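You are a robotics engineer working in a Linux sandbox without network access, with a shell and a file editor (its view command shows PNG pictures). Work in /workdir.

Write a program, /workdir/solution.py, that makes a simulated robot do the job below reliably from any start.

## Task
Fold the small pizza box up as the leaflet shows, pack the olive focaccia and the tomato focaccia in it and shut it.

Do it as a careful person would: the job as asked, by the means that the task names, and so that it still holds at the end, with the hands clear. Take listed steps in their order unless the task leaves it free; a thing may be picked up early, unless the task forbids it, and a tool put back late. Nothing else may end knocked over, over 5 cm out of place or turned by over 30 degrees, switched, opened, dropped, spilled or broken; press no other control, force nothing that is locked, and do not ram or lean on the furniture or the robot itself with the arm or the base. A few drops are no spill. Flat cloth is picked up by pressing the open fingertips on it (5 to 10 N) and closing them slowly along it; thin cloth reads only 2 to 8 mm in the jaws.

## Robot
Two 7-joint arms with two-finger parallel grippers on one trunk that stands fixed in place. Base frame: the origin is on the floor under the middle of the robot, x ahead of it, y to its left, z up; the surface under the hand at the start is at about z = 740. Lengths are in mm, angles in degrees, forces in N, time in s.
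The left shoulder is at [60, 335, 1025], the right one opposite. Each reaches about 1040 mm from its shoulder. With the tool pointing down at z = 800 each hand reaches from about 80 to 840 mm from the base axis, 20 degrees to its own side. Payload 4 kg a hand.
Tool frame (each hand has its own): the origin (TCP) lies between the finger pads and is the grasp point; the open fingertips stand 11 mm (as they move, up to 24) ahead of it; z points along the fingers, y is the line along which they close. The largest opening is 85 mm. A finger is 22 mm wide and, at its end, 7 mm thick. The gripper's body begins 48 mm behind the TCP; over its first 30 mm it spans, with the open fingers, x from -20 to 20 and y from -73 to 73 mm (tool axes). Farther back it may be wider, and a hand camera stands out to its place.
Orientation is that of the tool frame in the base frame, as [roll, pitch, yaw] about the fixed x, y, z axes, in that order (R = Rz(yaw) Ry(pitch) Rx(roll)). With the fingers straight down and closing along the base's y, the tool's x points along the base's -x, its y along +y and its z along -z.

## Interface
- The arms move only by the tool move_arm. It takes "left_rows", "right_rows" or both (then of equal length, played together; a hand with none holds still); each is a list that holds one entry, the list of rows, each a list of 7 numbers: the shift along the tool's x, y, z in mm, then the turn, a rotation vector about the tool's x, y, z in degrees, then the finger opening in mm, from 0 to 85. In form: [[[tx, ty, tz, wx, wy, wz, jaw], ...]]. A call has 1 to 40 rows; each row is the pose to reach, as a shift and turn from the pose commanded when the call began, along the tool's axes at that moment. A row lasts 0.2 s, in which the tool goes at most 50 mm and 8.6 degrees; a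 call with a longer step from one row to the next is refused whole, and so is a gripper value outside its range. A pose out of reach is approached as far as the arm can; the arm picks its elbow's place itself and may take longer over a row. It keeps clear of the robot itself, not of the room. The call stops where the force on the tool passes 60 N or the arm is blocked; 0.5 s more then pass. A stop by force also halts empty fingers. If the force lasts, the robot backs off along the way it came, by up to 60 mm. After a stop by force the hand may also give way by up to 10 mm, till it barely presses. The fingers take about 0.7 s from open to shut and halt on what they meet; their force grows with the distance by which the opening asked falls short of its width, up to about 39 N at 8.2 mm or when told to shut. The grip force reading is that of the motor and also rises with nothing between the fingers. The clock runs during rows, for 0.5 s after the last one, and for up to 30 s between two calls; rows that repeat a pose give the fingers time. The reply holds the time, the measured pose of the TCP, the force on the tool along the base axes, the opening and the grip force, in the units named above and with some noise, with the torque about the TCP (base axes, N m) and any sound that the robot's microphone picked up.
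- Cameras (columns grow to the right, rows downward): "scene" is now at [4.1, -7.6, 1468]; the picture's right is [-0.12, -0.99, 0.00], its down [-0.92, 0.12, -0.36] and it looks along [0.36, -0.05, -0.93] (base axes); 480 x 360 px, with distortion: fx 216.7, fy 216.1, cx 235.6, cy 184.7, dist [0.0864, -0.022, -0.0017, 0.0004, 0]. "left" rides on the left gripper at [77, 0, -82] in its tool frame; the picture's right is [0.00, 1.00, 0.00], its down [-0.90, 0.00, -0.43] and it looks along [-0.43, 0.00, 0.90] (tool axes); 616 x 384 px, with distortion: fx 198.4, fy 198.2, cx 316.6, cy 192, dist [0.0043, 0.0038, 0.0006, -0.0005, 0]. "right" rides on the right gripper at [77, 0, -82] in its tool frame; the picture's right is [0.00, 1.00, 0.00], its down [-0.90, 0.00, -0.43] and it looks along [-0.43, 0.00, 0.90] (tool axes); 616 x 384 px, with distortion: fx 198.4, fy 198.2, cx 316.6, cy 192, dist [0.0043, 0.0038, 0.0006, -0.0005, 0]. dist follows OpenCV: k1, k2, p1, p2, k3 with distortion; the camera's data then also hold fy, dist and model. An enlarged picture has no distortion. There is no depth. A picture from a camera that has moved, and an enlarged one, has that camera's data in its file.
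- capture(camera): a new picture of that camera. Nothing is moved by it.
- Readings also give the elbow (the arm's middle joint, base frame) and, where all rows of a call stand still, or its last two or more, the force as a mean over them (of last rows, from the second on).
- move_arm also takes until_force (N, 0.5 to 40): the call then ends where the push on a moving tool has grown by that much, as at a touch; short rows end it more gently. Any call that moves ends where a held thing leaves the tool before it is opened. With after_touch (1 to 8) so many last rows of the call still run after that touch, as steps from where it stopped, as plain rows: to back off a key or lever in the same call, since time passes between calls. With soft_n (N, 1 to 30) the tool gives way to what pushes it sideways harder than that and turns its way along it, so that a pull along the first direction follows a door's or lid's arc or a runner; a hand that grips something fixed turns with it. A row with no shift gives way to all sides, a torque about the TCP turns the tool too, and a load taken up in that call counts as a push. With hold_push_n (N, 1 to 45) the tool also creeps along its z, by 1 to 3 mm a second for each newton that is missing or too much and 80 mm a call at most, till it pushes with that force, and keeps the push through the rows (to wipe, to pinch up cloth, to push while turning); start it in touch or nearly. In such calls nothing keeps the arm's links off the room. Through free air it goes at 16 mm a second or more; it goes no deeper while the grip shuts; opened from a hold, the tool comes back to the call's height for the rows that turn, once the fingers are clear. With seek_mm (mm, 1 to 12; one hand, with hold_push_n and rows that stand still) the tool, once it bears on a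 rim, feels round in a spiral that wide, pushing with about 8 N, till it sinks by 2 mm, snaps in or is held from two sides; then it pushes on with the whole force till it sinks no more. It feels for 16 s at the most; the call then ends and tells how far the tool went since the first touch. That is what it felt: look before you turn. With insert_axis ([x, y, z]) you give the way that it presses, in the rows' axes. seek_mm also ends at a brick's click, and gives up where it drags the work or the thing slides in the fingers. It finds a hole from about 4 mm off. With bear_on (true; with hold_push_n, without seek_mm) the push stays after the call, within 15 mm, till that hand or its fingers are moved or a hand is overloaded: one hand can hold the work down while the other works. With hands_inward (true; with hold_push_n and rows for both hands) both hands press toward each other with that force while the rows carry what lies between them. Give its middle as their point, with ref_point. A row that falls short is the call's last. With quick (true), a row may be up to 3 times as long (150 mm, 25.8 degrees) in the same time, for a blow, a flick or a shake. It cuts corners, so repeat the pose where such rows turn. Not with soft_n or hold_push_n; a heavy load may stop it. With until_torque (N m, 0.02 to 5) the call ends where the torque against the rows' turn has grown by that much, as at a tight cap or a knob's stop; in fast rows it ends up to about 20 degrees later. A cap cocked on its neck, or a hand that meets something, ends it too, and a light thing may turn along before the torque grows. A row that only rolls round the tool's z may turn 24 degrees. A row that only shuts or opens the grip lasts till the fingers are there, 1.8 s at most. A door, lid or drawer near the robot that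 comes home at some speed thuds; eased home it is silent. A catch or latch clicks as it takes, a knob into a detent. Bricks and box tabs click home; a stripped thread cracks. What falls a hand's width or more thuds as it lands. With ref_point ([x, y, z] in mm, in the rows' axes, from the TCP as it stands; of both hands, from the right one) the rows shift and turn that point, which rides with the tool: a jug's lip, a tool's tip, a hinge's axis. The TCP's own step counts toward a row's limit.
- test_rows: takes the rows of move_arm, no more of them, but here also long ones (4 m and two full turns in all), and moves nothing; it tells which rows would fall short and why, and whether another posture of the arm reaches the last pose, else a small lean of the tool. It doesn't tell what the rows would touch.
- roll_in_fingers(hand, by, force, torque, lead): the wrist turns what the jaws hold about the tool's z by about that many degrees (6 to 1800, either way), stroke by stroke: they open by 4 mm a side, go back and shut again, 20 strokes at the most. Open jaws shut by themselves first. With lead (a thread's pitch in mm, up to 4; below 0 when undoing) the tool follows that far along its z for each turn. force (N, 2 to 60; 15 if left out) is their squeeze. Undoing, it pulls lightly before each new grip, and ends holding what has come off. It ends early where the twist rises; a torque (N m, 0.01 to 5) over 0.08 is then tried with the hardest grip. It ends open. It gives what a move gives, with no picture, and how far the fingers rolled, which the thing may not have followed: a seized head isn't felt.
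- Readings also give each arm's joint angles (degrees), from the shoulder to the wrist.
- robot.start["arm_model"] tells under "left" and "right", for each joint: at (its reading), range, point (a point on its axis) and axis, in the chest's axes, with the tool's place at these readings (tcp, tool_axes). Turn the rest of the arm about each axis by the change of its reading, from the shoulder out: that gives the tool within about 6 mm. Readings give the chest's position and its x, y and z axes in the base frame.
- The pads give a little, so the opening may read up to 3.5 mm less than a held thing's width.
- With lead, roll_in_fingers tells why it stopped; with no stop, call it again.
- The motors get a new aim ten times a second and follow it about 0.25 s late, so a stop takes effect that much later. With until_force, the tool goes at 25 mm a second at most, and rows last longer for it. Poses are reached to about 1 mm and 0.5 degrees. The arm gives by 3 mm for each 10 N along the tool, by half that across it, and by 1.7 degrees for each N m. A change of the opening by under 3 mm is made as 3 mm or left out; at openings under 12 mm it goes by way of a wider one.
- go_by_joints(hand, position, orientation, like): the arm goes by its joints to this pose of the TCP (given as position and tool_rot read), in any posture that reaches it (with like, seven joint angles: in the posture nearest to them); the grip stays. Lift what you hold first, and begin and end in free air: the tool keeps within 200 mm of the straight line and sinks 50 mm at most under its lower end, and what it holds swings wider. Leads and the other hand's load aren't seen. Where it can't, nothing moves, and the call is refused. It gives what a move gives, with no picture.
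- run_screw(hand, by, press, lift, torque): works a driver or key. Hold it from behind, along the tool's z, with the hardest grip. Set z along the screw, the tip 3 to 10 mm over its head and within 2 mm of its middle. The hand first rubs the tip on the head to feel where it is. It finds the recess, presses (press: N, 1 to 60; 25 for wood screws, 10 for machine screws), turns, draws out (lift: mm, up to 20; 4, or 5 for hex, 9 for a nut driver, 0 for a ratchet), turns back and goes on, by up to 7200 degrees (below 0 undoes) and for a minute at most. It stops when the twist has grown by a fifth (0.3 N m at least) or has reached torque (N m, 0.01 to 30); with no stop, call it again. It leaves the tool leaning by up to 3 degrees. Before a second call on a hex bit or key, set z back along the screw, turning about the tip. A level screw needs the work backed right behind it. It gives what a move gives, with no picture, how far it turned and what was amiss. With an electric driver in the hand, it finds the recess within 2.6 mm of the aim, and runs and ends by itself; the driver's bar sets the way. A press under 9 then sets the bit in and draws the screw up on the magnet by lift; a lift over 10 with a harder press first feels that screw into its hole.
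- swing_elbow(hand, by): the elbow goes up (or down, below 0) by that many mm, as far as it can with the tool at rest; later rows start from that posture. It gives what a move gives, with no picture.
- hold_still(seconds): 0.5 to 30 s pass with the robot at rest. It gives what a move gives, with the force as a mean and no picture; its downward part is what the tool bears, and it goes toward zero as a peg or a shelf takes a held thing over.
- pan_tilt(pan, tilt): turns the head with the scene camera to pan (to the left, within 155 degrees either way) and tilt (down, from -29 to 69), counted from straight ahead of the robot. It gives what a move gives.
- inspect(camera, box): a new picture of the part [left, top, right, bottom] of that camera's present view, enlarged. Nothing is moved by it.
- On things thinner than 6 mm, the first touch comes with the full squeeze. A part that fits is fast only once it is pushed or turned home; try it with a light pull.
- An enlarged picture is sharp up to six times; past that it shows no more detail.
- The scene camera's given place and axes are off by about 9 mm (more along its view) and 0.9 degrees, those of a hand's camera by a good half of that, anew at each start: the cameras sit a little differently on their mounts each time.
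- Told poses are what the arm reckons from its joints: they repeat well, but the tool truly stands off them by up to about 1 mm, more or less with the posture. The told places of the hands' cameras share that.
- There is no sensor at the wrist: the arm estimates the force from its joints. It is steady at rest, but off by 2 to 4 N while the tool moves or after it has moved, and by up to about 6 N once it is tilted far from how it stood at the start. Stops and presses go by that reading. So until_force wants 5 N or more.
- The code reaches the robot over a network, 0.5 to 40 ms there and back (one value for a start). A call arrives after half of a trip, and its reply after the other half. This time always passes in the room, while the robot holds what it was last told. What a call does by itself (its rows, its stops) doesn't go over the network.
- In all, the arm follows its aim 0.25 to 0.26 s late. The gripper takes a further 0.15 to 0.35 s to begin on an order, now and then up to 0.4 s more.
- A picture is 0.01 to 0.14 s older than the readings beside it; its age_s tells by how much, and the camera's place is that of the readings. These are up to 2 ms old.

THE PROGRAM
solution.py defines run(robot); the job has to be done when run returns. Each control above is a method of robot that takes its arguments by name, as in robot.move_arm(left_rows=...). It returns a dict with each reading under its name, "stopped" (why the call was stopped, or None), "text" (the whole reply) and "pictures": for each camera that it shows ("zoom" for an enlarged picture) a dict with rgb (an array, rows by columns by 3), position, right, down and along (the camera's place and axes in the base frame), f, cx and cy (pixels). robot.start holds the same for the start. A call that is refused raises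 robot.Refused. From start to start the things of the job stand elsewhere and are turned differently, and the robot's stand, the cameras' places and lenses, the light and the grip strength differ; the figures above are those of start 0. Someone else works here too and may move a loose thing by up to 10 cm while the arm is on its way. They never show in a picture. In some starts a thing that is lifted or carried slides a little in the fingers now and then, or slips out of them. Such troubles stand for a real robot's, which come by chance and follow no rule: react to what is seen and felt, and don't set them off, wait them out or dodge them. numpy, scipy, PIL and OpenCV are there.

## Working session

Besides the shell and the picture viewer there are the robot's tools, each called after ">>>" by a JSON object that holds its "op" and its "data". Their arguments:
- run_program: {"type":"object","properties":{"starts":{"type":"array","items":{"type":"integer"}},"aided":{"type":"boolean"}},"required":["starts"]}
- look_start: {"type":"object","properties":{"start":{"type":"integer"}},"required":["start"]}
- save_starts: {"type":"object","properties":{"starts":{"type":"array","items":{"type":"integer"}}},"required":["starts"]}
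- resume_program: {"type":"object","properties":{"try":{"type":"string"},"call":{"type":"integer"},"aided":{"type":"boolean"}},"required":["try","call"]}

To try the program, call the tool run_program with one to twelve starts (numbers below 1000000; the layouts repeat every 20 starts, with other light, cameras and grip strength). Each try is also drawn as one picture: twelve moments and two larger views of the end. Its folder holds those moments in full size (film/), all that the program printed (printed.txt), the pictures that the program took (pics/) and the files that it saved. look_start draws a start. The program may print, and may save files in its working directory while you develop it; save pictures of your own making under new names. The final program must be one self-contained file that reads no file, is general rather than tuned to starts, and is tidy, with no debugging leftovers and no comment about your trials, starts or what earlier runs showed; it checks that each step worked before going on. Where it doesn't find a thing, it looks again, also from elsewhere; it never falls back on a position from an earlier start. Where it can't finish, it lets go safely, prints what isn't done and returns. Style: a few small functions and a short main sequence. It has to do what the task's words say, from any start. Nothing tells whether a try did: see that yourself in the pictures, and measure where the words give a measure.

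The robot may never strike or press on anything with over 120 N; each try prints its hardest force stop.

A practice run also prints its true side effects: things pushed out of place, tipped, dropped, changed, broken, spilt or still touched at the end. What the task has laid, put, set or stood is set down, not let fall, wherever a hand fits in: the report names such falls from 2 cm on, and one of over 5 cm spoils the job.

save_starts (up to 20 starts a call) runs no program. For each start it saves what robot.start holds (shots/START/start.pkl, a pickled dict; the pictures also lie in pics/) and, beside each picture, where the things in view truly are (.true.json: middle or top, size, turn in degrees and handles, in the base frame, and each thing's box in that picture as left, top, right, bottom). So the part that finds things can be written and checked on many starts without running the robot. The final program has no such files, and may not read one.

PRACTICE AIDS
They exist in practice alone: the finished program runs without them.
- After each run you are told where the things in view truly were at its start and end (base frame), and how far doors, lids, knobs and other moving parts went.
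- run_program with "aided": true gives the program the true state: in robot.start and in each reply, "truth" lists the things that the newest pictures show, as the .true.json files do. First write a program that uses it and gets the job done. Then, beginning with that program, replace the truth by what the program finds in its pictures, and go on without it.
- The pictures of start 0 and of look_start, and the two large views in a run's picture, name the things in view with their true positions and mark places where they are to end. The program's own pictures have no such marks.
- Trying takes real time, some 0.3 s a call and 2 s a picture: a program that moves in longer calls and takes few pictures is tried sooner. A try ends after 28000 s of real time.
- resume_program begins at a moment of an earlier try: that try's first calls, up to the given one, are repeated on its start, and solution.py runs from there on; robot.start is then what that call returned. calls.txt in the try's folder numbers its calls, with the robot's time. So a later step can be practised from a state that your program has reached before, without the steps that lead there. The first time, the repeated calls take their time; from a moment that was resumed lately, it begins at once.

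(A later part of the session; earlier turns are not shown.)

>>> {"op": "run_program", "data": {"starts": [101,102,103,104,106,107,109,110,112,113,115,116], "aided": false}}

```text
start 101: the program ran to its end; ended at 647 s after 343 calls; force stops 0; side effects: none; picture: runs/059_start101/film.png
truly, at the start (base frame, mm): small pizza box middle [502.0, 124.0, 741.0], turned -93.0 degrees; olive focaccia middle [619.0, -170.0, 758.0], turned -163.0 degrees; small pizza box inside top [504.0, 124.0, 743.0], turned -93.0 degrees; tomato focaccia middle [540.0, -198.0, 758.0], turned -159.0 degrees; focaccia board middle [579.0, -184.0, 744.0], turned -161.0 degrees; small pizza box left side middle [509.0, 237.0, 741.0], turned to 0.0 degrees (shut 90.0, open 0.0); small pizza box left front ear middle [402.0, 244.0, 741.0], turned to -0.0 degrees (shut 90.0, open 0.0); small pizza box left back ear middle [615.0, 231.0, 741.0], turned to 0.0 degrees (shut 90.0, open 0.0); small pizza box right side middle [496.0, 11.0, 741.0], turned to 0.0 degrees (shut 90.0, open 0.0); small pizza box front wall middle [396.0, 130.0, 741.0], turned to -0.0 degrees (shut 90.0, open 0.0); small pizza box right back ear middle [601.0, 4.0, 741.0], turned to 0.0 degrees (shut 90.0, open 0.0); small pizza box back wall middle [608.0, 118.0, 741.0], turned to -0.0 degrees (shut 90.0, open 0.0); small pizza box wall top middle [368.0, 132.0, 741.0], turned to -0.0 degrees (shut 90.0, open 0.0); small pizza box right front ear middle [388.0, 17.0, 741.0], turned to -0.0 degrees (shut 90.0, open 0.0); small pizza box inner wall middle [341.0, 134.0, 741.0], turned to -0.0 degrees (shut 90.0, open 0.0); small pizza box left lid wing middle [719.0, 214.0, 741.0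], turned to 0.0 degrees (shut 90.0, open 0.0)
truly, at the end (base frame, mm): small pizza box middle [407.0, 50.0, 741.0], turned -77.0 degrees; small pizza box inside top [408.0, 51.0, 743.0], turned -77.0 degrees; small pizza box right lid wing middle [429.0, -28.0, 768.0], turned to 99.1 degrees (shut 90.0, open 0.0); small pizza box right side middle [426.0, -36.0, 766.0], turned to 89.6 degrees (shut 90.0, open 0.0); small pizza box left lid wing middle [393.0, 131.0, 768.0], turned to 99.1 degrees (shut 90.0, open 0.0); small pizza box lid middle [413.0, 52.0, 787.0], turned to 94.4 degrees (shut 90.0, open 0.0); small pizza box left side middle [387.0, 137.0, 766.0], turned to 89.6 degrees (shut 90.0, open 0.0); small pizza box back wall middle [487.0, 69.0, 766.0], turned to 88.0 degrees (shut 90.0, open 0.0); small pizza box wall top middle [330.0, 33.0, 791.0], turned to 86.2 degrees (shut 90.0, open 0.0); focaccia board middle [579.0, -184.0, 744.0], turned -161.0 degrees; small pizza box inner wall middle [334.0, 34.0, 767.0], turned to 93.0 degrees (shut 90.0, open 0.0); small pizza box lid flap middle [338.0, 35.0, 764.0], turned to 85.4 degrees (shut 90.0, open 0.0); small pizza box front wall middle [327.0, 32.0, 766.0], turned to 89.4 degrees (shut 90.0, open 0.0); small pizza box left front ear middle [317.0, 91.0, 766.0], turned to 89.6 degrees (shut 90.0, open 0.0); pizza box leaflet middle [727.0, 513.0, 873.0], turned -105.0 degrees
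truly, parts that move: small pizza box left side turns from 90 (shut) to 0 (open) degrees: 0 at the start, 0 to 149 on the way, 89.6 at the end; small pizza box left front ear turns from 90 (shut) to 0 (open) degrees: -0 at the start, -40.1 to 146.1 on the way, 89.6 at the end; small pizza box left back ear turns from 90 (shut) to 0 (open) degrees: 0 at the start, -40.1 to 171.3 on the way, 89.5 at the end; small pizza box right side turns from 90 (shut) to 0 (open) degrees: 0 at the start, 0 to 152.7 on the way, 89.6 at the end; small pizza box front wall turns from 90 (shut) to 0 (open) degrees: -0 at the start, -0 to 90.7 on the way, 89.4 at the end; small pizza box right back ear turns from 90 (shut) to 0 (open) degrees: 0 at the start, -53.2 to 171.6 on the way, 89.5 at the end; small pizza box back wall turns from 90 (shut) to 0 (open) degrees: -0 at the start, -0.6 to 90.7 on the way, 88 at the end; small pizza box wall top turns from 90 (shut) to 0 (open) degrees: -0 at the start, -0.9 to 89.8 on the way, 86.2 at the end
curl_front: the edge of the inner wall slipped off the finger

start 102: the program ran to its end; ended at 664 s after 350 calls; force stops 0; side effects: none; picture: runs/059_start102/film.png
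truly, at the start (base frame, mm): small pizza box middle [379.0, 154.0, 741.0], turned -54.0 degrees; olive focaccia middle [432.0, -182.0, 758.0], turned 35.0 degrees; small pizza box inside top [381.0, 155.0, 743.0], turned -54.0 degrees; tomato focaccia middle [500.0, -132.0, 758.0], turned 39.0 degrees; focaccia board middle [466.0, -157.0, 744.0], turned 37.0 degrees; small pizza box back wall middle [465.0, 217.0, 741.0], turned to -0.0 degrees (shut 90.0, open 0.0); small pizza box lid middle [547.0, 277.0, 741.0], turned to 0.0 degrees (shut 90.0, open 0.0); small pizza box right side middle [446.0, 63.0, 741.0], turned to 0.0 degrees (shut 90.0, open 0.0); small pizza box right front ear middle [360.0, -1.0, 741.0], turned to -0.0 degrees (shut 90.0, open 0.0); small pizza box left back ear middle [398.0, 308.0, 741.0], turned to 0.0 degrees (shut 90.0, open 0.0); small pizza box left lid wing middle [488.0, 362.0, 741.0], turned to 0.0 degrees (shut 90.0, open 0.0); small pizza box right back ear middle [532.0, 125.0, 741.0], turned to 0.0 degrees (shut 90.0, open 0.0); small pizza box right lid wing middle [610.0, 195.0, 741.0], turned to 0.0 degrees (shut 90.0, open 0.0); small pizza box lid flap middle [624.0, 334.0, 741.0], turned to 0.0 degrees (shut 90.0, open 0.0); small pizza box left side middle [312.0, 246.0, 741.0], turned to 0.0 degrees (shut 90.0, open 0.0); small pizza box front wall middle [294.0, 92.0, 741.0], turned to -0.0 degrees (shut 90.0, open 0.0)
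truly, at the end (base frame, mm): small pizza box middle [386.0, 121.0, 741.0], turned -88.0 degrees; small pizza box inside top [387.0, 121.0, 743.0], turned -88.0 degrees; small pizza box right lid wing middle [393.0, 40.0, 768.0], turned to 99.1 degrees (shut 90.0, open 0.0); small pizza box right side middle [389.0, 32.0, 766.0], turned to 89.7 degrees (shut 90.0, open 0.0); small pizza box left lid wing middle [387.0, 202.0, 768.0], turned to 99.2 degrees (shut 90.0, open 0.0); small pizza box left side middle [383.0, 210.0, 766.0], turned to 89.6 degrees (shut 90.0, open 0.0); small pizza box lid middle [393.0, 121.0, 787.0], turned to 94.5 degrees (shut 90.0, open 0.0); small pizza box back wall middle [468.0, 124.0, 766.0], turned to 87.9 degrees (shut 90.0, open 0.0); focaccia board middle [466.0, -157.0, 744.0], turned 37.0 degrees; small pizza box right front ear middle [309.0, 58.0, 766.0], turned to 89.6 degrees (shut 90.0, open 0.0); small pizza box wall top middle [307.0, 118.0, 791.0], turned to 87.5 degrees (shut 90.0, open 0.0); small pizza box lid flap middle [316.0, 118.0, 764.0], turned to 85.3 degrees (shut 90.0, open 0.0); small pizza box inner wall middle [311.0, 118.0, 767.0], turned to 91.6 degrees (shut 90.0, open 0.0); small pizza box front wall middle [304.0, 118.0, 766.0], turned to 89.4 degrees (shut 90.0, open 0.0); pizza box leaflet middle [766.0, 486.0, 873.0], turned -69.0 degrees
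truly, parts that move: small pizza box back wall turns from 90 (shut) to 0 (open) degrees: -0 at the start, -1.3 to 90.7 on the way, 87.9 at the end; small pizza box lid turns from 90 (shut) to 0 (open) degrees: 0 at the start, -0.3 to 94.5 on the way, 94.5 at the end; small pizza box right side turns from 90 (shut) to 0 (open) degrees: 0 at the start, 0 to 147.5 on the way, 89.7 at the end; small pizza box right front ear turns from 90 (shut) to 0 (open) degrees: -0 at the start, -35.7 to 146.2 on the way, 89.6 at the end; small pizza box left back ear turns from 90 (shut) to 0 (open) degrees: 0 at the start, -68.8 to 172 on the way, 89.6 at the end; small pizza box left lid wing turns from 90 (shut) to 0 (open) degrees: 0 at the start, 0 to 172 on the way, 99.2 at the end; small pizza box right back ear turns from 90 (shut) to 0 (open) degrees: 0 at the start, -35.7 to 171 on the way, 90.3 at the end; small pizza box right lid wing turns from 90 (shut) to 0 (open) degrees: 0 at the start, 0 to 172 on the way, 99.1 at the end

start 103: the program ran to its end; ended at 732 s after 409 calls; force stops 0; side effects: none; picture: runs/059_start103/film.png
truly, at the start (base frame, mm): small pizza box middle [376.0, 197.0, 741.0], turned -10.0 degrees; olive focaccia middle [340.0, -131.0, 758.0], turned 66.0 degrees; small pizza box inside top [377.0, 199.0, 743.0], turned -10.0 degrees; tomato focaccia middle [371.0, -53.0, 758.0], turned 70.0 degrees; small pizza box right back ear middle [506.0, 283.0, 741.0], turned to 0.0 degrees (shut 90.0, open 0.0); small pizza box right lid wing middle [513.0, 388.0, 741.0], turned to 0.0 degrees (shut 90.0, open 0.0); small pizza box right side middle [489.0, 179.0, 741.0], turned to 0.0 degrees (shut 90.0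, open 0.0); small pizza box back wall middle [394.0, 302.0, 741.0], turned to -0.0 degrees (shut 90.0, open 0.0); small pizza box lid middle [411.0, 402.0, 741.0], turned to 0.0 degrees (shut 90.0, open 0.0); focaccia board middle [356.0, -92.0, 744.0], turned 68.0 degrees; small pizza box inner wall middle [350.0, 38.0, 741.0], turned to -0.0 degrees (shut 90.0, open 0.0); small pizza box lid flap middle [427.0, 497.0, 741.0], turned to 0.0 degrees (shut 90.0, open 0.0); small pizza box wall top middle [354.0, 65.0, 741.0], turned to -0.0 degrees (shut 90.0, open 0.0); small pizza box right front ear middle [471.0, 73.0, 741.0], turned to -0.0 degrees (shut 90.0, open 0.0); small pizza box front wall middle [359.0, 93.0, 741.0], turned to -0.0 degrees (shut 90.0, open 0.0); small pizza box left back ear middle [282.0, 320.0, 741.0], turned to 0.0 degrees (shut 90.0, open 0.0)
truly, at the end (base frame, mm): small pizza box middle [390.0, 145.0, 741.0], turned -88.0 degrees; small pizza box inside top [392.0, 145.0, 743.0], turned -88.0 degrees; small pizza box right lid wing middle [397.0, 64.0, 768.0], turned to 99.2 degrees (shut 90.0, open 0.0); small pizza box right side middle [393.0, 56.0, 766.0], turned to 89.7 degrees (shut 90.0, open 0.0); small pizza box left lid wing middle [392.0, 227.0, 768.0], turned to 99.0 degrees (shut 90.0, open 0.0); small pizza box left side middle [387.0, 234.0, 766.0], turned to 89.7 degrees (shut 90.0, open 0.0); small pizza box lid middle [397.0, 145.0, 787.0], turned to 94.4 degrees (shut 90.0, open 0.0); small pizza box back wall middle [473.0, 148.0, 766.0], turned to 88.1 degrees (shut 90.0, open 0.0); focaccia board middle [356.0, -92.0, 744.0], turned 68.0 degrees; small pizza box left front ear middle [310.0, 202.0, 766.0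], turned to 89.6 degrees (shut 90.0, open 0.0); small pizza box wall top middle [312.0, 142.0, 791.0], turned to 89.6 degrees (shut 90.0, open 0.0); small pizza box lid flap middle [320.0, 143.0, 764.0], turned to 85.4 degrees (shut 90.0, open 0.0); small pizza box inner wall middle [316.0, 143.0, 766.0], turned to 89.6 degrees (shut 90.0, open 0.0); small pizza box front wall middle [309.0, 142.0, 766.0], turned to 89.4 degrees (shut 90.0, open 0.0); pizza box leaflet middle [740.0, 555.0, 873.0], turned -97.0 degrees
truly, parts that move: small pizza box right back ear turns from 90 (shut) to 0 (open) degrees: 0 at the start, -72.1 to 172 on the way, 90.8 at the end; small pizza box right lid wing turns from 90 (shut) to 0 (open) degrees: 0 at the start, 0 to 172 on the way, 99.2 at the end; small pizza box right side turns from 90 (shut) to 0 (open) degrees: 0 at the start, 0 to 158.4 on the way, 89.7 at the end; small pizza box back wall turns from 90 (shut) to 0 (open) degrees: -0 at the start, -1.6 to 90.7 on the way, 88.1 at the end; small pizza box lid turns from 90 (shut) to 0 (open) degrees: 0 at the start, -0.6 to 94.4 on the way, 94.4 at the end; small pizza box inner wall turns from 90 (shut) to 0 (open) degrees: -0 at the start, -0 to 139 on the way, 89.6 at the end; small pizza box lid flap turns from 90 (shut) to 0 (open) degrees: 0 at the start, 0 to 117.1 on the way, 85.4 at the end; small pizza box wall top turns from 90 (shut) to 0 (open) degrees: -0 at the start, -0 to 92.8 on the way, 89.6 at the end

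start 104: the program ran to its end; ended at 726 s after 398 calls; force stops 0; side effects: none; picture: runs/059_start104/film.png
truly, at the start (base frame, mm): small pizza box middle [423.0, 143.0, 741.0], turned -4.0 degrees; olive focaccia middle [572.0, -169.0, 758.0], turned 166.0 degrees; small pizza box inside top [424.0, 145.0, 743.0], turned -4.0 degrees; tomato focaccia middle [490.0, -151.0, 758.0], turned 170.0 degrees; focaccia board middle [531.0, -160.0, 744.0], turned 168.0 degrees; small pizza box inner wall middle [413.0, -18.0, 741.0], turned to -0.0 degrees (shut 90.0, open 0.0); small pizza box right front ear middle [530.0, 29.0, 741.0], turned to -0.0 degrees (shut 90.0, open 0.0); small pizza box wall top middle [415.0, 9.0, 741.0], turned to -0.0 degrees (shut 90.0, open 0.0); small pizza box front wall middle [417.0, 37.0, 741.0], turned to -0.0 degrees (shut 90.0, open 0.0); small pizza box back wall middle [430.0, 249.0, 741.0], turned to -0.0 degrees (shut 90.0, open 0.0); small pizza box right side middle [537.0, 136.0, 741.0], turned to 0.0 degrees (shut 90.0, open 0.0); small pizza box left side middle [310.0, 150.0, 741.0], turned to 0.0 degrees (shut 90.0, open 0.0); small pizza box right back ear middle [543.0, 242.0, 741.0], turned to 0.0 degrees (shut 90.0, open 0.0); small pizza box left back ear middle [317.0, 256.0, 741.0], turned to 0.0 degrees (shut 90.0, open 0.0); small pizza box lid middle [436.0, 350.0, 741.0], turned to 0.0 degrees (shut 90.0, open 0.0); small pizza box left front ear middle [303.0, 43.0, 741.0], turned to -0.0 degrees (shut 90.0, open 0.0)
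truly, at the end (base frame, mm): small pizza box middle [381.0, 107.0, 741.0], turned -88.0 degrees; small pizza box inside top [383.0, 107.0, 743.0], turned -88.0 degrees; small pizza box right lid wing middle [388.0, 25.0, 768.0], turned to 99.1 degrees (shut 90.0, open 0.0); small pizza box right side middle [384.0, 18.0, 766.0], turned to 89.6 degrees (shut 90.0, open 0.0); small pizza box left lid wing middle [383.0, 188.0, 768.0], turned to 99.3 degrees (shut 90.0, open 0.0); small pizza box left side middle [378.0, 196.0, 766.0], turned to 89.6 degrees (shut 90.0, open 0.0); small pizza box lid middle [387.0, 107.0, 787.0], turned to 94.1 degrees (shut 90.0, open 0.0); small pizza box back wall middle [463.0, 109.0, 766.0], turned to 88.4 degrees (shut 90.0, open 0.0); focaccia board middle [531.0, -160.0, 744.0], turned 168.0 degrees; small pizza box left front ear middle [301.0, 164.0, 766.0], turned to 89.6 degrees (shut 90.0, open 0.0); small pizza box wall top middle [303.0, 104.0, 791.0], turned to 85.4 degrees (shut 90.0, open 0.0); small pizza box inner wall middle [306.0, 105.0, 767.0], turned to 93.8 degrees (shut 90.0, open 0.0); small pizza box lid flap middle [311.0, 105.0, 764.0], turned to 85.8 degrees (shut 90.0, open 0.0); small pizza box front wall middle [299.0, 104.0, 766.0], turned to 89.4 degrees (shut 90.0, open 0.0); pizza box leaflet middle [793.0, 477.0, 873.0], turned -76.0 degrees
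truly, parts that move: small pizza box inner wall turns from 90 (shut) to 0 (open) degrees: -0 at the start, -0 to 126.8 on the way, 93.8 at the end; small pizza box right front ear turns from 90 (shut) to 0 (open) degrees: -0 at the start, -39.1 to 146.9 on the way, 89.6 at the end; small pizza box wall top turns from 90 (shut) to 0 (open) degrees: -0 at the start, -0 to 90.2 on the way, 85.4 at the end; small pizza box front wall turns from 90 (shut) to 0 (open) degrees: -0 at the start, -0 to 90.7 on the way, 89.4 at the end; small pizza box back wall turns from 90 (shut) to 0 (open) degrees: -0 at the start, -0.8 to 90.7 on the way, 88.4 at the end; small pizza box right side turns from 90 (shut) to 0 (open) degrees: 0 at the start, 0 to 148.6 on the way, 89.6 at the end; small pizza box left side turns from 90 (shut) to 0 (open) degrees: 0 at the start, 0 to 158.2 on the way, 89.6 at the end; small pizza box right back ear turns from 90 (shut) to 0 (open) degrees: 0 at the start, -39 to 172 on the way, 89.5 at the end

start 106: the program ran to its end; ended at 607 s after 326 calls; force stops 0; side effects: none; picture: runs/059_start106/film.png
truly, at the start (base frame, mm): small pizza box middle [435.0, 308.0, 741.0], turned -108.0 degrees; olive focaccia middle [383.0, 47.0, 758.0], turned -87.0 degrees; small pizza box inside top [437.0, 307.0, 743.0], turned -108.0 degrees; tomato focaccia middle [391.0, -37.0, 758.0], turned -83.0 degrees; focaccia board middle [387.0, 5.0, 744.0], turned -85.0 degrees; pizza box leaflet middle [631.0, 670.0, 873.0], turned -91.0 degrees; small pizza box left front ear middle [367.0, 448.0, 741.0], turned to -0.0 degrees (shut 90.0, open 0.0); small pizza box left side middle [469.0, 416.0, 741.0], turned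 to 0.0 degrees (shut 90.0, open 0.0); small pizza box right side middle [401.0, 199.0, 741.0], turned to 0.0 degrees (shut 90.0, open 0.0); small pizza box right back ear middle [502.0, 168.0, 741.0], turned to 0.0 degrees (shut 90.0, open 0.0); small pizza box left back ear middle [570.0, 384.0, 741.0], turned to 0.0 degrees (shut 90.0, open 0.0); small pizza box front wall middle [334.0, 340.0, 741.0], turned to -0.0 degrees (shut 90.0, open 0.0); small pizza box right front ear middle [298.0, 232.0, 741.0], turned to -0.0 degrees (shut 90.0, open 0.0); small pizza box wall top middle [307.0, 348.0, 741.0], turned to -0.0 degrees (shut 90.0, open 0.0); small pizza box inner wall middle [281.0, 356.0, 741.0], turned to 0.0 degrees (shut 90.0, open 0.0); small pizza box right lid wing middle [605.0, 146.0, 741.0], turned to 0.0 degrees (shut 90.0, open 0.0)
truly, at the end (base frame, mm): small pizza box middle [358.0, 225.0, 741.0], turned -87.0 degrees; small pizza box inside top [360.0, 225.0, 743.0], turned -87.0 degrees; small pizza box right lid wing middle [367.0, 143.0, 768.0], turned to 99.0 degrees (shut 90.0, open 0.0); small pizza box right side middle [363.0, 136.0, 766.0], turned to 89.8 degrees (shut 90.0, open 0.0); small pizza box left lid wing middle [359.0, 306.0, 768.0], turned to 99.1 degrees (shut 90.0, open 0.0); small pizza box left side middle [354.0, 313.0, 766.0], turned to 90.0 degrees (shut 90.0, open 0.0); focaccia board middle [387.0, 5.0, 744.0], turned -85.0 degrees; small pizza box lid middle [366.0, 225.0, 787.0], turned to 94.8 degrees (shut 90.0, open 0.0); small pizza box back wall middle [441.0, 228.0, 766.0], turned to 87.6 degrees (shut 90.0, open 0.0); small pizza box wall top middle [280.0, 221.0, 790.0], turned to 94.8 degrees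 (shut 90.0, open 0.0); small pizza box lid flap middle [288.0, 221.0, 764.0], turned to 84.8 degrees (shut 90.0, open 0.0); small pizza box inner wall middle [284.0, 221.0, 766.0], turned to 84.3 degrees (shut 90.0, open 0.0); small pizza box front wall middle [277.0, 221.0, 766.0], turned to 89.4 degrees (shut 90.0, open 0.0); pizza box leaflet middle [631.0, 670.0, 873.0], turned -91.0 degrees
truly, parts that move: small pizza box left front ear turns from 90 (shut) to 0 (open) degrees: -0 at the start, -52.1 to 144.1 on the way, 89.6 at the end; small pizza box left side turns from 90 (shut) to 0 (open) degrees: 0 at the start, 0 to 152.4 on the way, 90 at the end; small pizza box right side turns from 90 (shut) to 0 (open) degrees: 0 at the start, 0 to 152.3 on the way, 89.8 at the end; small pizza box right back ear turns from 90 (shut) to 0 (open) degrees: 0 at the start, -51.8 to 172 on the way, 89.4 at the end; small pizza box left back ear turns from 90 (shut) to 0 (open) degrees: 0 at the start, -52.1 to 170.4 on the way, 89.4 at the end; small pizza box front wall turns from 90 (shut) to 0 (open) degrees: -0 at the start, -0 to 90.5 on the way, 89.4 at the end; small pizza box right front ear turns from 90 (shut) to 0 (open) degrees: -0 at the start, -51.8 to 147.2 on the way, 89.6 at the end; small pizza box wall top turns from 90 (shut) to 0 (open) degrees: -0 at the start, -0 to 135.5 on the way, 94.8 at the end

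start 107: the program ran to its end; ended at 666 s after 361 calls; force stops 0; side effects: none; picture: runs/059_start107/film.png
truly, at the start (base frame, mm): small pizza box middle [410.0, 212.0, 741.0], turned -69.0 degrees; olive focaccia middle [512.0, -3.0, 758.0], turned -92.0 degrees; small pizza box inside top [411.0, 212.0, 743.0], turned -69.0 degrees; tomato focaccia middle [512.0, -87.0, 758.0], turned -88.0 degrees; small pizza box back wall middle [509.0, 250.0, 741.0], turned to -0.0 degrees (shut 90.0, open 0.0); small pizza box left back ear middle [468.0, 356.0, 741.0], turned to 0.0 degrees (shut 90.0, open 0.0); small pizza box left side middle [369.0, 318.0, 741.0], turned to 0.0 degrees (shut 90.0, open 0.0); small pizza box lid middle [603.0, 286.0, 741.0], turned to 0.0 degrees (shut 90.0, open 0.0); focaccia board middle [512.0, -45.0, 744.0], turned -90.0 degrees; small pizza box left lid wing middle [569.0, 383.0, 741.0], turned to 0.0 degrees (shut 90.0, open 0.0); small pizza box right back ear middle [549.0, 144.0, 741.0], turned to 0.0 degrees (shut 90.0, open 0.0); small pizza box right side middle [450.0, 106.0, 741.0], turned to 0.0 degrees (shut 90.0, open 0.0); small pizza box front wall middle [310.0, 174.0, 741.0], turned to -0.0 degrees (shut 90.0, open 0.0); small pizza box left front ear middle [269.0, 279.0, 741.0], turned to -0.0 degrees (shut 90.0, open 0.0); small pizza box right lid wing middle [643.0, 190.0, 741.0], turned to 0.0 degrees (shut 90.0, open 0.0); small pizza box wall top middle [284.0, 164.0, 741.0], turned to -0.0 degrees (shut 90.0, open 0.0)
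truly, at the end (base frame, mm): small pizza box middle [397.0, 174.0, 741.0], turned -89.0 degrees; small pizza box inside top [398.0, 174.0, 743.0], turned -89.0 degrees; small pizza box right lid wing middle [403.0, 93.0, 768.0], turned to 99.1 degrees (shut 90.0, open 0.0); small pizza box right side middle [399.0, 85.0, 766.0], turned to 89.7 degrees (shut 90.0, open 0.0); small pizza box left lid wing middle [399.0, 256.0, 768.0], turned to 99.0 degrees (shut 90.0, open 0.0); small pizza box left side middle [394.0, 263.0, 766.0], turned to 89.7 degrees (shut 90.0, open 0.0); focaccia board middle [512.0, -45.0, 744.0], turned -90.0 degrees; small pizza box lid middle [404.0, 174.0, 787.0], turned to 94.8 degrees (shut 90.0, open 0.0); small pizza box back wall middle [479.0, 176.0, 766.0], turned to 87.6 degrees (shut 90.0, open 0.0); small pizza box wall top middle [318.0, 172.0, 791.0], turned to 89.3 degrees (shut 90.0, open 0.0); small pizza box lid flap middle [326.0, 172.0, 764.0], turned to 84.9 degrees (shut 90.0, open 0.0); small pizza box inner wall middle [322.0, 172.0, 766.0], turned to 89.9 degrees (shut 90.0, open 0.0); small pizza box front wall middle [315.0, 172.0, 766.0], turned to 89.4 degrees (shut 90.0, open 0.0); pizza box leaflet middle [791.0, 584.0, 873.0], turned -103.0 degrees
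truly, parts that move: small pizza box back wall turns from 90 (shut) to 0 (open) degrees: -0 at the start, -1.7 to 90.7 on the way, 87.6 at the end; small pizza box left back ear turns from 90 (shut) to 0 (open) degrees: 0 at the start, -68.6 to 171.8 on the way, 89.5 at the end; small pizza box left side turns from 90 (shut) to 0 (open) degrees: 0 at the start, 0 to 158.1 on the way, 89.7 at the end; small pizza box lid turns from 90 (shut) to 0 (open) degrees: 0 at the start, -0.6 to 94.8 on the way, 94.8 at the end; small pizza box left lid wing turns from 90 (shut) to 0 (open) degrees: 0 at the start, 0 to 172 on the way, 99 at the end; small pizza box right back ear turns from 90 (shut) to 0 (open) degrees: 0 at the start, -60.8 to 171.2 on the way, 89.5 at the end; small pizza box right side turns from 90 (shut) to 0 (open) degrees: 0 at the start, 0 to 155.2 on the way, 89.7 at the end; small pizza box front wall turns from 90 (shut) to 0 (open) degrees: -0 at the start, -0 to 90.6 on the way, 89.4 at the end

start 109: the program ran to its end; ended at 635 s after 336 calls; force stops 0; side effects: none; picture: runs/059_start109/film.png
truly, at the start (base frame, mm): small pizza box middle [505.0, 229.0, 741.0], turned -94.0 degrees; olive focaccia middle [586.0, -69.0, 758.0], turned 74.0 degrees; small pizza box inside top [507.0, 229.0, 743.0], turned -94.0 degrees; tomato focaccia middle [606.0, 13.0, 758.0], turned 78.0 degrees; small pizza box left side middle [514.0, 343.0, 741.0], turned to 0.0 degrees (shut 90.0, open 0.0); small pizza box left front ear middle [407.0, 350.0, 741.0], turned to -0.0 degrees (shut 90.0, open 0.0); small pizza box left back ear middle [619.0, 335.0, 741.0], turned to 0.0 degrees (shut 90.0, open 0.0); focaccia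 board middle [596.0, -28.0, 744.0], turned 76.0 degrees; small pizza box front wall middle [399.0, 237.0, 741.0], turned to -0.0 degrees (shut 90.0, open 0.0); small pizza box wall top middle [372.0, 239.0, 741.0], turned to -0.0 degrees (shut 90.0, open 0.0); small pizza box back wall middle [611.0, 222.0, 741.0], turned to -0.0 degrees (shut 90.0, open 0.0); small pizza box inner wall middle [344.0, 241.0, 741.0], turned to -0.0 degrees (shut 90.0, open 0.0); small pizza box left lid wing middle [723.0, 317.0, 741.0], turned to 0.0 degrees (shut 90.0, open 0.0); small pizza box right side middle [497.0, 116.0, 741.0], turned to 0.0 degrees (shut 90.0, open 0.0); small pizza box right back ear middle [603.0, 108.0, 741.0], turned to 0.0 degrees (shut 90.0, open 0.0); small pizza box lid middle [712.0, 214.0, 741.0], turned to 0.0 degrees (shut 90.0, open 0.0)
truly, at the end (base frame, mm): small pizza box middle [408.0, 256.0, 741.0], turned -100.0 degrees; small pizza box inside top [410.0, 256.0, 743.0], turned -100.0 degrees; small pizza box left lid wing middle [428.0, 335.0, 768.0], turned to 99.1 degrees (shut 90.0, open 0.0); small pizza box left side middle [425.0, 344.0, 766.0], turned to 89.7 degrees (shut 90.0, open 0.0); small pizza box right lid wing middle [398.0, 175.0, 768.0], turned to 98.8 degrees (shut 90.0, open 0.0); small pizza box right side middle [392.0, 168.0, 766.0], turned to 90.1 degrees (shut 90.0, open 0.0); small pizza box lid middle [415.0, 255.0, 787.0], turned to 94.8 degrees (shut 90.0, open 0.0); small pizza box back wall middle [490.0, 241.0, 766.0], turned to 87.6 degrees (shut 90.0, open 0.0); small pizza box wall top middle [331.0, 270.0, 790.0], turned to 94.1 degrees (shut 90.0, open 0.0); small pizza box lid flap middle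 [339.0, 269.0, 764.0], turned to 84.8 degrees (shut 90.0, open 0.0); small pizza box inner wall middle [335.0, 270.0, 766.0], turned to 85.1 degrees (shut 90.0, open 0.0); small pizza box front wall middle [328.0, 271.0, 766.0], turned to 89.4 degrees (shut 90.0, open 0.0); focaccia board middle [596.0, -28.0, 744.0], turned 76.0 degrees; pizza box leaflet middle [751.0, 602.0, 873.0], turned -85.0 degrees
truly, parts that move: small pizza box left side turns from 90 (shut) to 0 (open) degrees: 0 at the start, 0 to 145.7 on the way, 89.7 at the end; small pizza box left front ear turns from 90 (shut) to 0 (open) degrees: -0 at the start, -27.4 to 147.3 on the way, 89.6 at the end; small pizza box left back ear turns from 90 (shut) to 0 (open) degrees: 0 at the start, -27.3 to 172 on the way, 89.4 at the end; small pizza box front wall turns from 90 (shut) to 0 (open) degrees: -0 at the start, -0 to 90.6 on the way, 89.4 at the end; small pizza box wall top turns from 90 (shut) to 0 (open) degrees: -0 at the start, -0 to 139.7 on the way, 94.1 at the end; small pizza box back wall turns from 90 (shut) to 0 (open) degrees: -0 at the start, -0.4 to 90.6 on the way, 87.6 at the end; small pizza box inner wall turns from 90 (shut) to 0 (open) degrees: -0 at the start, -0 to 108.9 on the way, 85.1 at the end; small pizza box left lid wing turns from 90 (shut) to 0 (open) degrees: 0 at the start, 0 to 172 on the way, 99.1 at the end

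start 110: the program ran to its end; ended at 612 s after 334 calls; force stops 0; side effects: none; picture: runs/059_start110/film.png
truly, at the start (base frame, mm): small pizza box middle [479.0, 183.0, 741.0], turned -127.0 degrees; olive focaccia middle [531.0, -168.0, 758.0], turned -136.0 degrees; small pizza box inside top [480.0, 182.0, 743.0], turned -127.0 degrees; tomato focaccia middle [473.0, -229.0, 758.0], turned -132.0 degrees; small pizza box left side middle [548.0, 273.0, 741.0], turned to 0.0 degrees (shut 90.0, open 0.0); small pizza box front wall middle [394.0, 247.0, 741.0], turned to -0.0 degrees (shut 90.0, open 0.0); small pizza box left front ear middle [462.0, 338.0, 741.0], turned to -0.0 degrees (shut 90.0, open 0.0); small pizza box wall top middle [372.0, 264.0, 741.0], turned to -0.0 degrees (shut 90.0, open 0.0); focaccia board middle [502.0, -198.0, 744.0], turned -134.0 degrees; small pizza box inner wall middle [350.0, 281.0, 741.0], turned to -0.0 degrees (shut 90.0, open 0.0); small pizza box back wall middle [563.0, 118.0, 741.0], turned to -0.0 degrees (shut 90.0, open 0.0); small pizza box left back ear middle [632.0, 209.0, 741.0], turned to 0.0 degrees (shut 90.0, open 0.0); small pizza box right side middle [410.0, 93.0, 741.0], turned to 0.0 degrees (shut 90.0, open 0.0); small pizza box right front ear middle [324.0, 158.0, 741.0], turned to -0.0 degrees (shut 90.0, open 0.0); small pizza box right back ear middle [494.0, 28.0, 741.0], turned to 0.0 degrees (shut 90.0, open 0.0); small pizza box lid middle [643.0, 57.0, 741.0], turned to 0.0 degrees (shut 90.0, open 0.0)
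truly, at the end (base frame, mm): small pizza box middle [373.0, 91.0, 741.0], turned -88.0 degrees; small pizza box inside top [374.0, 91.0, 743.0], turned -88.0 degrees; small pizza box right lid wing middle [380.0, 10.0, 768.0], turned to 99.2 degrees (shut 90.0, open 0.0); small pizza box right side middle [375.0, 2.0, 766.0], turned to 89.7 degrees (shut 90.0, open 0.0); small pizza box left lid wing middle [375.0, 173.0, 768.0], turned to 99.2 degrees (shut 90.0, open 0.0); small pizza box left side middle [370.0, 180.0, 766.0], turned to 89.7 degrees (shut 90.0, open 0.0); small pizza box lid middle [380.0, 91.0, 787.0], turned to 94.8 degrees (shut 90.0, open 0.0); small pizza box back wall middle [455.0, 93.0, 766.0], turned to 87.6 degrees (shut 90.0, open 0.0); small pizza box left front ear middle [293.0, 149.0, 766.0], turned to 89.6 degrees (shut 90.0, open 0.0); focaccia board middle [502.0, -198.0, 744.0], turned -134.0 degrees; small pizza box wall top middle [294.0, 89.0, 791.0], turned to 86.1 degrees (shut 90.0, open 0.0); small pizza box inner wall middle [298.0, 89.0, 767.0], turned to 93.1 degrees (shut 90.0, open 0.0); small pizza box front wall middle [291.0, 89.0, 766.0], turned to 89.4 degrees (shut 90.0, open 0.0); pizza box leaflet middle [761.0, 493.0, 873.0], turned -91.0 degrees
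truly, parts that move: small pizza box left side turns from 90 (shut) to 0 (open) degrees: 0 at the start, 0 to 149.5 on the way, 89.7 at the end; small pizza box front wall turns from 90 (shut) to 0 (open) degrees: -0 at the start, -0 to 90.6 on the way, 89.4 at the end; small pizza box left front ear turns from 90 (shut) to 0 (open) degrees: -0 at the start, -41.7 to 145.1 on the way, 89.6 at the end; small pizza box wall top turns from 90 (shut) to 0 (open) degrees: -0 at the start, -0 to 89.9 on the way, 86.1 at the end; small pizza box inner wall turns from 90 (shut) to 0 (open) degrees: -0 at the start, -0 to 147.5 on the way, 93.1 at the end; small pizza box back wall turns from 90 (shut) to 0 (open) degrees: -0 at the start, -0.4 to 90.7 on the way, 87.6 at the end; small pizza box left back ear turns from 90 (shut) to 0 (open) degrees: 0 at the start, -41.6 to 171.9 on the way, 89.6 at the end; small pizza box right side turns from 90 (shut) to 0 (open) degrees: 0 at the start, 0 to 154.9 on the way, 89.7 at the end

start 112: the program ran to its end; ended at 624 s after 328 calls; force stops 0; side effects: none; picture: runs/059_start112/film.png
truly, at the start (base frame, mm): small pizza box middle [525.0, 173.0, 741.0], turned -107.0 degrees; olive focaccia middle [616.0, -155.0, 758.0], turned -134.0 degrees; small pizza box inside top [526.0, 172.0, 743.0], turned -107.0 degrees; tomato focaccia middle [560.0, -218.0, 758.0], turned -130.0 degrees; focaccia board middle [588.0, -186.0, 744.0], turned -132.0 degrees; small pizza box front wall middle [423.0, 204.0, 741.0], turned to -0.0 degrees (shut 90.0, open 0.0); small pizza box left side middle [558.0, 282.0, 741.0], turned to 0.0 degrees (shut 90.0, open 0.0); small pizza box wall top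 middle [396.0, 212.0, 741.0], turned to -0.0 degrees (shut 90.0, open 0.0); small pizza box left front ear middle [455.0, 313.0, 741.0], turned to -0.0 degrees (shut 90.0, open 0.0); small pizza box inner wall middle [370.0, 220.0, 741.0], turned to 0.0 degrees (shut 90.0, open 0.0); small pizza box back wall middle [626.0, 142.0, 741.0], turned to -0.0 degrees (shut 90.0, open 0.0); small pizza box right side middle [491.0, 64.0, 741.0], turned to 0.0 degrees (shut 90.0, open 0.0); small pizza box right front ear middle [389.0, 96.0, 741.0], turned to -0.0 degrees (shut 90.0, open 0.0); small pizza box left back ear middle [659.0, 250.0, 741.0], turned to 0.0 degrees (shut 90.0, open 0.0); small pizza box right back ear middle [593.0, 33.0, 741.0], turned to 0.0 degrees (shut 90.0, open 0.0); small yellow t-shirt middle [748.0, -410.0, 772.0], its own corners (two of the hem, then the upper outer ends) [[669.0, -415.0, 741.0], [741.0, -407.0, 741.0], [797.0, -509.0, 741.0], [693.0, -333.0, 741.0]], the middle of its top edge [832.0, -433.0, 745.0], 21% lying open
truly, at the end (base frame, mm): small pizza box middle [401.0, 154.0, 741.0], turned -89.0 degrees; small pizza box inside top [402.0, 154.0, 743.0], turned -89.0 degrees; small pizza box right lid wing middle [406.0, 72.0, 768.0], turned to 99.4 degrees (shut 90.0, open 0.0); small pizza box left lid wing middle [403.0, 235.0, 768.0], turned to 99.4 degrees (shut 90.0, open 0.0); small pizza box right side middle [402.0, 64.0, 766.0], turned to 89.5 degrees (shut 90.0, open 0.0); small pizza box left side middle [399.0, 243.0, 766.0], turned to 89.5 degrees (shut 90.0, open 0.0); small pizza box lid middle [407.0, 154.0, 787.0], turned to 93.8 degrees (shut 90.0, open 0.0); small pizza box back wall middle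 [483.0, 155.0, 766.0], turned to 88.7 degrees (shut 90.0, open 0.0); small pizza box left front ear middle [321.0, 212.0, 766.0], turned to 89.6 degrees (shut 90.0, open 0.0); small pizza box wall top middle [322.0, 152.0, 791.0], turned to 86.6 degrees (shut 90.0, open 0.0); small pizza box inner wall middle [326.0, 152.0, 767.0], turned to 92.5 degrees (shut 90.0, open 0.0); small pizza box lid flap middle [330.0, 152.0, 764.0], turned to 86.1 degrees (shut 90.0, open 0.0); small pizza box front wall middle [319.0, 152.0, 766.0], turned to 89.4 degrees (shut 90.0, open 0.0); focaccia board middle [588.0, -186.0, 744.0], turned -132.0 degrees; pizza box leaflet middle [779.0, 551.0, 873.0], turned -92.0 degrees
truly, parts that move: small pizza box front wall turns from 90 (shut) to 0 (open) degrees: -0 at the start, -0 to 90.6 on the way, 89.4 at the end; small pizza box left side turns from 90 (shut) to 0 (open) degrees: 0 at the start, 0 to 145 on the way, 89.5 at the end; small pizza box wall top turns from 90 (shut) to 0 (open) degrees: -0 at the start, -0 to 90.3 on the way, 86.6 at the end; small pizza box left front ear turns from 90 (shut) to 0 (open) degrees: -0 at the start, -26.4 to 145.9 on the way, 89.6 at the end; small pizza box inner wall turns from 90 (shut) to 0 (open) degrees: 0 at the start, 0 to 145.2 on the way, 92.5 at the end; small pizza box back wall turns from 90 (shut) to 0 (open) degrees: -0 at the start, -1.2 to 90.7 on the way, 88.7 at the end; small pizza box right side turns from 90 (shut) to 0 (open) degrees: 0 at the start, 0 to 150.4 on the way, 89.5 at the end; small pizza box right front ear turns from 90 (shut) to 0 (open) degrees: -0 at the start, -46.8 to 145.3 on the way, 89.6 at the end

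start 113: the program ran to its end; ended at 688 s after 380 calls; force stops 0; side effects: none; picture: runs/059_start113/film.png
truly, at the start (base frame, mm): small pizza box middle [436.0, 177.0, 741.0], turned 20.0 degrees; olive focaccia middle [405.0, -146.0, 758.0], turned -69.0 degrees; small pizza box inside top [435.0, 178.0, 743.0], turned 20.0 degrees; tomato focaccia middle [438.0, -223.0, 758.0], turned -65.0 degrees; small pizza box right back ear middle [507.0, 315.0, 741.0], turned to 0.0 degrees (shut 90.0, open 0.0); small pizza box back wall middle [400.0, 277.0, 741.0], turned to -0.0 degrees (shut 90.0, open 0.0); small pizza box right side middle [543.0, 215.0, 741.0], turned to 0.0 degrees (shut 90.0, open 0.0); focaccia board middle [421.0, -184.0, 744.0], turned -67.0 degrees; small pizza box right lid wing middle [462.0, 410.0, 741.0], turned to 0.0 degrees (shut 90.0, open 0.0); small pizza box lid middle [365.0, 371.0, 741.0], turned to -0.0 degrees (shut 90.0, open 0.0); small pizza box inner wall middle [491.0, 25.0, 741.0], turned to -0.0 degrees (shut 90.0, open 0.0); small pizza box left back ear middle [293.0, 237.0, 741.0], turned to 0.0 degrees (shut 90.0, open 0.0); small pizza box wall top middle [481.0, 50.0, 741.0], turned to -0.0 degrees (shut 90.0, open 0.0); small pizza box right front ear middle [579.0, 114.0, 741.0], turned to -0.0 degrees (shut 90.0, open 0.0); small pizza box left front ear middle [366.0, 37.0, 741.0], turned to -0.0 degrees (shut 90.0, open 0.0); small pizza box left side middle [329.0, 138.0, 741.0], turned to 0.0 degrees (shut 90.0, open 0.0)
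truly, at the end (base frame, mm): small pizza box middle [383.0, 114.0, 741.0], turned -89.0 degrees; small pizza box inside top [385.0, 114.0, 743.0], turned -89.0 degrees; small pizza box right lid wing middle [390.0, 32.0, 768.0], turned to 99.2 degrees (shut 90.0, open 0.0); small pizza box left lid wing middle [385.0, 195.0, 768.0], turned to 99.2 degrees (shut 90.0, open 0.0); small pizza box right side middle [385.0, 24.0, 766.0], turned to 89.6 degrees (shut 90.0, open 0.0); small pizza box left side middle [381.0, 203.0, 766.0], turned to 89.6 degrees (shut 90.0, open 0.0); small pizza box lid middle [390.0, 114.0, 787.0], turned to 94.5 degrees (shut 90.0, open 0.0); small pizza box back wall middle [466.0, 116.0, 766.0], turned to 88.0 degrees (shut 90.0, open 0.0); small pizza box left front ear middle [303.0, 171.0, 766.0], turned to 89.6 degrees (shut 90.0, open 0.0); focaccia board middle [421.0, -184.0, 744.0], turned -67.0 degrees; small pizza box wall top middle [305.0, 112.0, 791.0], turned to 85.8 degrees (shut 90.0, open 0.0); small pizza box lid flap middle [313.0, 112.0, 764.0], turned to 85.3 degrees (shut 90.0, open 0.0); small pizza box inner wall middle [308.0, 112.0, 767.0], turned to 93.3 degrees (shut 90.0, open 0.0); small pizza box front wall middle [301.0, 111.0, 766.0], turned to 89.4 degrees (shut 90.0, open 0.0); pizza box leaflet middle [843.0, 429.0, 873.0], turned -84.0 degrees
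truly, parts that move: small pizza box right back ear turns from 90 (shut) to 0 (open) degrees: 0 at the start, -35.7 to 171.2 on the way, 90 at the end; small pizza box back wall turns from 90 (shut) to 0 (open) degrees: -0 at the start, -0.3 to 90.7 on the way, 88 at the end; small pizza box right side turns from 90 (shut) to 0 (open) degrees: 0 at the start, 0 to 147.8 on the way, 89.6 at the end; small pizza box right lid wing turns from 90 (shut) to 0 (open) degrees: 0 at the start, 0 to 172 on the way, 99.2 at the end; small pizza box lid turns from 90 (shut) to 0 (open) degrees: -0 at the start, -0.1 to 94.5 on the way, 94.5 at the end; small pizza box inner wall turns from 90 (shut) to 0 (open) degrees: -0 at the start, -0 to 145.4 on the way, 93.3 at the end; small pizza box left back ear turns from 90 (shut) to 0 (open) degrees: 0 at the start, -68.9 to 171.9 on the way, 90 at the end; small pizza box wall top turns from 90 (shut) to 0 (open) degrees: -0 at the start, -0 to 89.3 on the way, 85.8 at the end

start 115: the program ran to its end; ended at 646 s after 342 calls; force stops 0; side effects: none; picture: runs/059_start115/film.png
truly, at the start (base frame, mm): small pizza box middle [499.0, 70.0, 741.0], turned -122.0 degrees; olive focaccia middle [399.0, -223.0, 758.0], turned -20.0 degrees; small pizza box inside top [500.0, 69.0, 743.0], turned -122.0 degrees; tomato focaccia middle [478.0, -249.0, 758.0], turned -16.0 degrees; small pizza box left side middle [560.0, 166.0, 741.0], turned to 0.0 degrees (shut 90.0, open 0.0); small pizza box back wall middle [588.0, 13.0, 741.0], turned to -0.0 degrees (shut 90.0, open 0.0); small yellow t-shirt middle [698.0, -510.0, 772.0], its own corners (two of the hem, then the upper outer ends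) [[619.0, -515.0, 741.0], [691.0, -507.0, 741.0], [747.0, -609.0, 741.0], [643.0, -433.0, 741.0]], the middle of its top edge [782.0, -533.0, 745.0], 21% lying open; small pizza box left back ear middle [649.0, 109.0, 741.0], turned to 0.0 degrees (shut 90.0, open 0.0); small pizza box front wall middle [409.0, 127.0, 741.0], turned to -0.0 degrees (shut 90.0, open 0.0); small pizza box right side middle [438.0, -26.0, 741.0], turned to 0.0 degrees (shut 90.0, open 0.0); small pizza box left front ear middle [469.0, 223.0, 741.0], turned to -0.0 degrees (shut 90.0, open 0.0); small pizza box wall top middle [386.0, 142.0, 741.0], turned to -0.0 degrees (shut 90.0, open 0.0); small pizza box right back ear middle [527.0, -82.0, 741.0], turned to 0.0 degrees (shut 90.0, open 0.0); small pizza box lid middle [674.0, -41.0, 741.0], turned to 0.0 degrees (shut 90.0, open 0.0); small pizza box inner wall middle [362.0, 157.0, 741.0], turned to 0.0 degrees (shut 90.0, open 0.0); small pizza box right front ear middle [347.0, 32.0, 741.0], turned to -0.0 degrees (shut 90.0, open 0.0)
truly, at the end (base frame, mm): small pizza box middle [361.0, 45.0, 741.0], turned -89.0 degrees; small pizza box inside top [363.0, 45.0, 743.0], turned -89.0 degrees; small pizza box right lid wing middle [367.0, -37.0, 768.0], turned to 99.1 degrees (shut 90.0, open 0.0); small pizza box right side middle [363.0, -44.0, 766.0], turned to 89.7 degrees (shut 90.0, open 0.0); small pizza box left side middle [360.0, 134.0, 766.0], turned to 89.7 degrees (shut 90.0, open 0.0); small pizza box lid middle [368.0, 45.0, 787.0], turned to 94.6 degrees (shut 90.0, open 0.0); small pizza box back wall middle [444.0, 46.0, 766.0], turned to 87.8 degrees (shut 90.0, open 0.0); focaccia board middle [439.0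, -236.0, 744.0], turned -18.0 degrees; small pizza box left front ear middle [282.0, 103.0, 766.0], turned to 89.6 degrees (shut 90.0, open 0.0); small pizza box wall top middle [283.0, 44.0, 791.0], turned to 86.0 degrees (shut 90.0, open 0.0); small pizza box lid flap middle [291.0, 44.0, 764.0], turned to 85.1 degrees (shut 90.0, open 0.0); small pizza box inner wall middle [287.0, 44.0, 767.0], turned to 93.2 degrees (shut 90.0, open 0.0); small pizza box front wall middle [280.0, 44.0, 766.0], turned to 89.4 degrees (shut 90.0, open 0.0); pizza box leaflet middle [672.0, 485.0, 873.0], turned -93.0 degrees
truly, parts that move: small pizza box left side turns from 90 (shut) to 0 (open) degrees: 0 at the start, 0 to 157.4 on the way, 89.7 at the end; small pizza box back wall turns from 90 (shut) to 0 (open) degrees: -0 at the start, -0.3 to 90.6 on the way, 87.8 at the end; small pizza box left back ear turns from 90 (shut) to 0 (open) degrees: 0 at the start, -68.4 to 170.5 on the way, 90.5 at the end; small pizza box front wall turns from 90 (shut) to 0 (open) degrees: -0 at the start, -0 to 90.6 on the way, 89.4 at the end; small pizza box right side turns from 90 (shut) to 0 (open) degrees: 0 at the start, 0 to 150.8 on the way, 89.7 at the end; small pizza box left front ear turns from 90 (shut) to 0 (open) degrees: -0 at the start, -68.5 to 147.1 on the way, 89.6 at the end; small pizza box wall top turns from 90 (shut) to 0 (open) degrees: -0 at the start, -0 to 89.4 on the way, 86 at the end; small pizza box right back ear turns from 90 (shut) to 0 (open) degrees: 0 at the start, -46.5 to 170.9 on the way, 90.6 at the end

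start 116: the program ran to its end; ended at 656 s after 351 calls; force stops 0; side effects: none; picture: runs/059_start116/film.png
truly, at the start (base frame, mm): small pizza box middle [493.0, 309.0, 741.0], turned -87.0 degrees; olive focaccia middle [479.0, -7.0, 758.0], turned 106.0 degrees; small pizza box inside top [495.0, 309.0, 743.0], turned -87.0 degrees; tomato focaccia middle [453.0, 73.0, 758.0], turned 110.0 degrees; focaccia board middle [466.0, 33.0, 744.0], turned 108.0 degrees; small pizza box left back ear middle [594.0, 427.0, 741.0], turned to 0.0 degrees (shut 90.0, open 0.0); small pizza box left side middle [488.0, 423.0, 741.0], turned to 0.0 degrees (shut 90.0, open 0.0); pizza box leaflet middle [706.0, 660.0, 873.0], turned -89.0 degrees; small pizza box left lid wing middle [699.0, 422.0, 741.0], turned to 0.0 degrees (shut 90.0, open 0.0); small pizza box back wall middle [600.0, 314.0, 741.0], turned to -0.0 degrees (shut 90.0, open 0.0); small pizza box lid middle [701.0, 319.0, 741.0], turned to 0.0 degrees (shut 90.0, open 0.0); small pizza box left front ear middle [381.0, 418.0, 741.0], turned to -0.0 degrees (shut 90.0, open 0.0); small pizza box right side middle [499.0, 196.0, 741.0], turned to 0.0 degrees (shut 90.0, open 0.0); small pizza box right front ear middle [391.0, 191.0, 741.0], turned to -0.0 degrees (shut 90.0, open 0.0); small pizza box front wall middle [387.0, 304.0, 741.0], turned to -0.0 degrees (shut 90.0, open 0.0); small pizza box lid flap middle [797.0, 323.0, 741.0], turned to 0.0 degrees (shut 90.0, open 0.0)
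truly, at the end (base frame, mm): small pizza box middle [367.0, 290.0, 741.0], turned -100.0 degrees; small pizza box inside top [368.0, 289.0, 743.0], turned -100.0 degrees; small pizza box left lid wing middle [386.0, 369.0, 768.0], turned to 99.2 degrees (shut 90.0, open 0.0); small pizza box left side middle [383.0, 377.0, 766.0], turned to 89.7 degrees (shut 90.0, open 0.0); small pizza box right lid wing middle [356.0, 209.0, 768.0], turned to 99.0 degrees (shut 90.0, open 0.0); small pizza box right side middle [351.0, 202.0, 766.0], turned to 89.7 degrees (shut 90.0, open 0.0); small pizza box lid middle [373.0, 288.0, 787.0], turned to 94.4 degrees (shut 90.0, open 0.0); focaccia board middle [466.0, 33.0, 744.0], turned 108.0 degrees; small pizza box back wall middle [448.0, 275.0, 766.0], turned to 88.0 degrees (shut 90.0, open 0.0); small pizza box wall top middle [290.0, 304.0, 791.0], turned to 88.5 degrees (shut 90.0, open 0.0); small pizza box inner wall middle [293.0, 303.0, 767.0], turned to 90.7 degrees (shut 90.0, open 0.0); small pizza box lid flap middle [298.0, 302.0, 764.0], turned to 85.4 degrees (shut 90.0, open 0.0); small pizza box front wall middle [286.0, 304.0, 766.0], turned to 89.4 degrees (shut 90.0, open 0.0); pizza box leaflet middle [706.0, 660.0, 873.0], turned -89.0 degrees
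truly, parts that move: small pizza box left back ear turns from 90 (shut) to 0 (open) degrees: 0 at the start, -56 to 171.2 on the way, 92.2 at the end; small pizza box left side turns from 90 (shut) to 0 (open) degrees: 0 at the start, 0 to 153.8 on the way, 89.7 at the end; small pizza box left lid wing turns from 90 (shut) to 0 (open) degrees: 0 at the start, 0 to 172 on the way, 99.2 at the end; small pizza box back wall turns from 90 (shut) to 0 (open) degrees: -0 at the start, -1.4 to 90.7 on the way, 88 at the end; small pizza box lid turns from 90 (shut) to 0 (open) degrees: 0 at the start, -0.4 to 94.4 on the way, 94.4 at the end; small pizza box left front ear turns from 90 (shut) to 0 (open) degrees: -0 at the start, -56.1 to 144.7 on the way, 89.6 at the end; small pizza box right side turns from 90 (shut) to 0 (open) degrees: 0 at the start, 0 to 157.3 on the way, 89.7 at the end; small pizza box right front ear turns from 90 (shut) to 0 (open) degrees: -0 at the start, -66.4 to 145.8 on the way, 89.6 at the end
```

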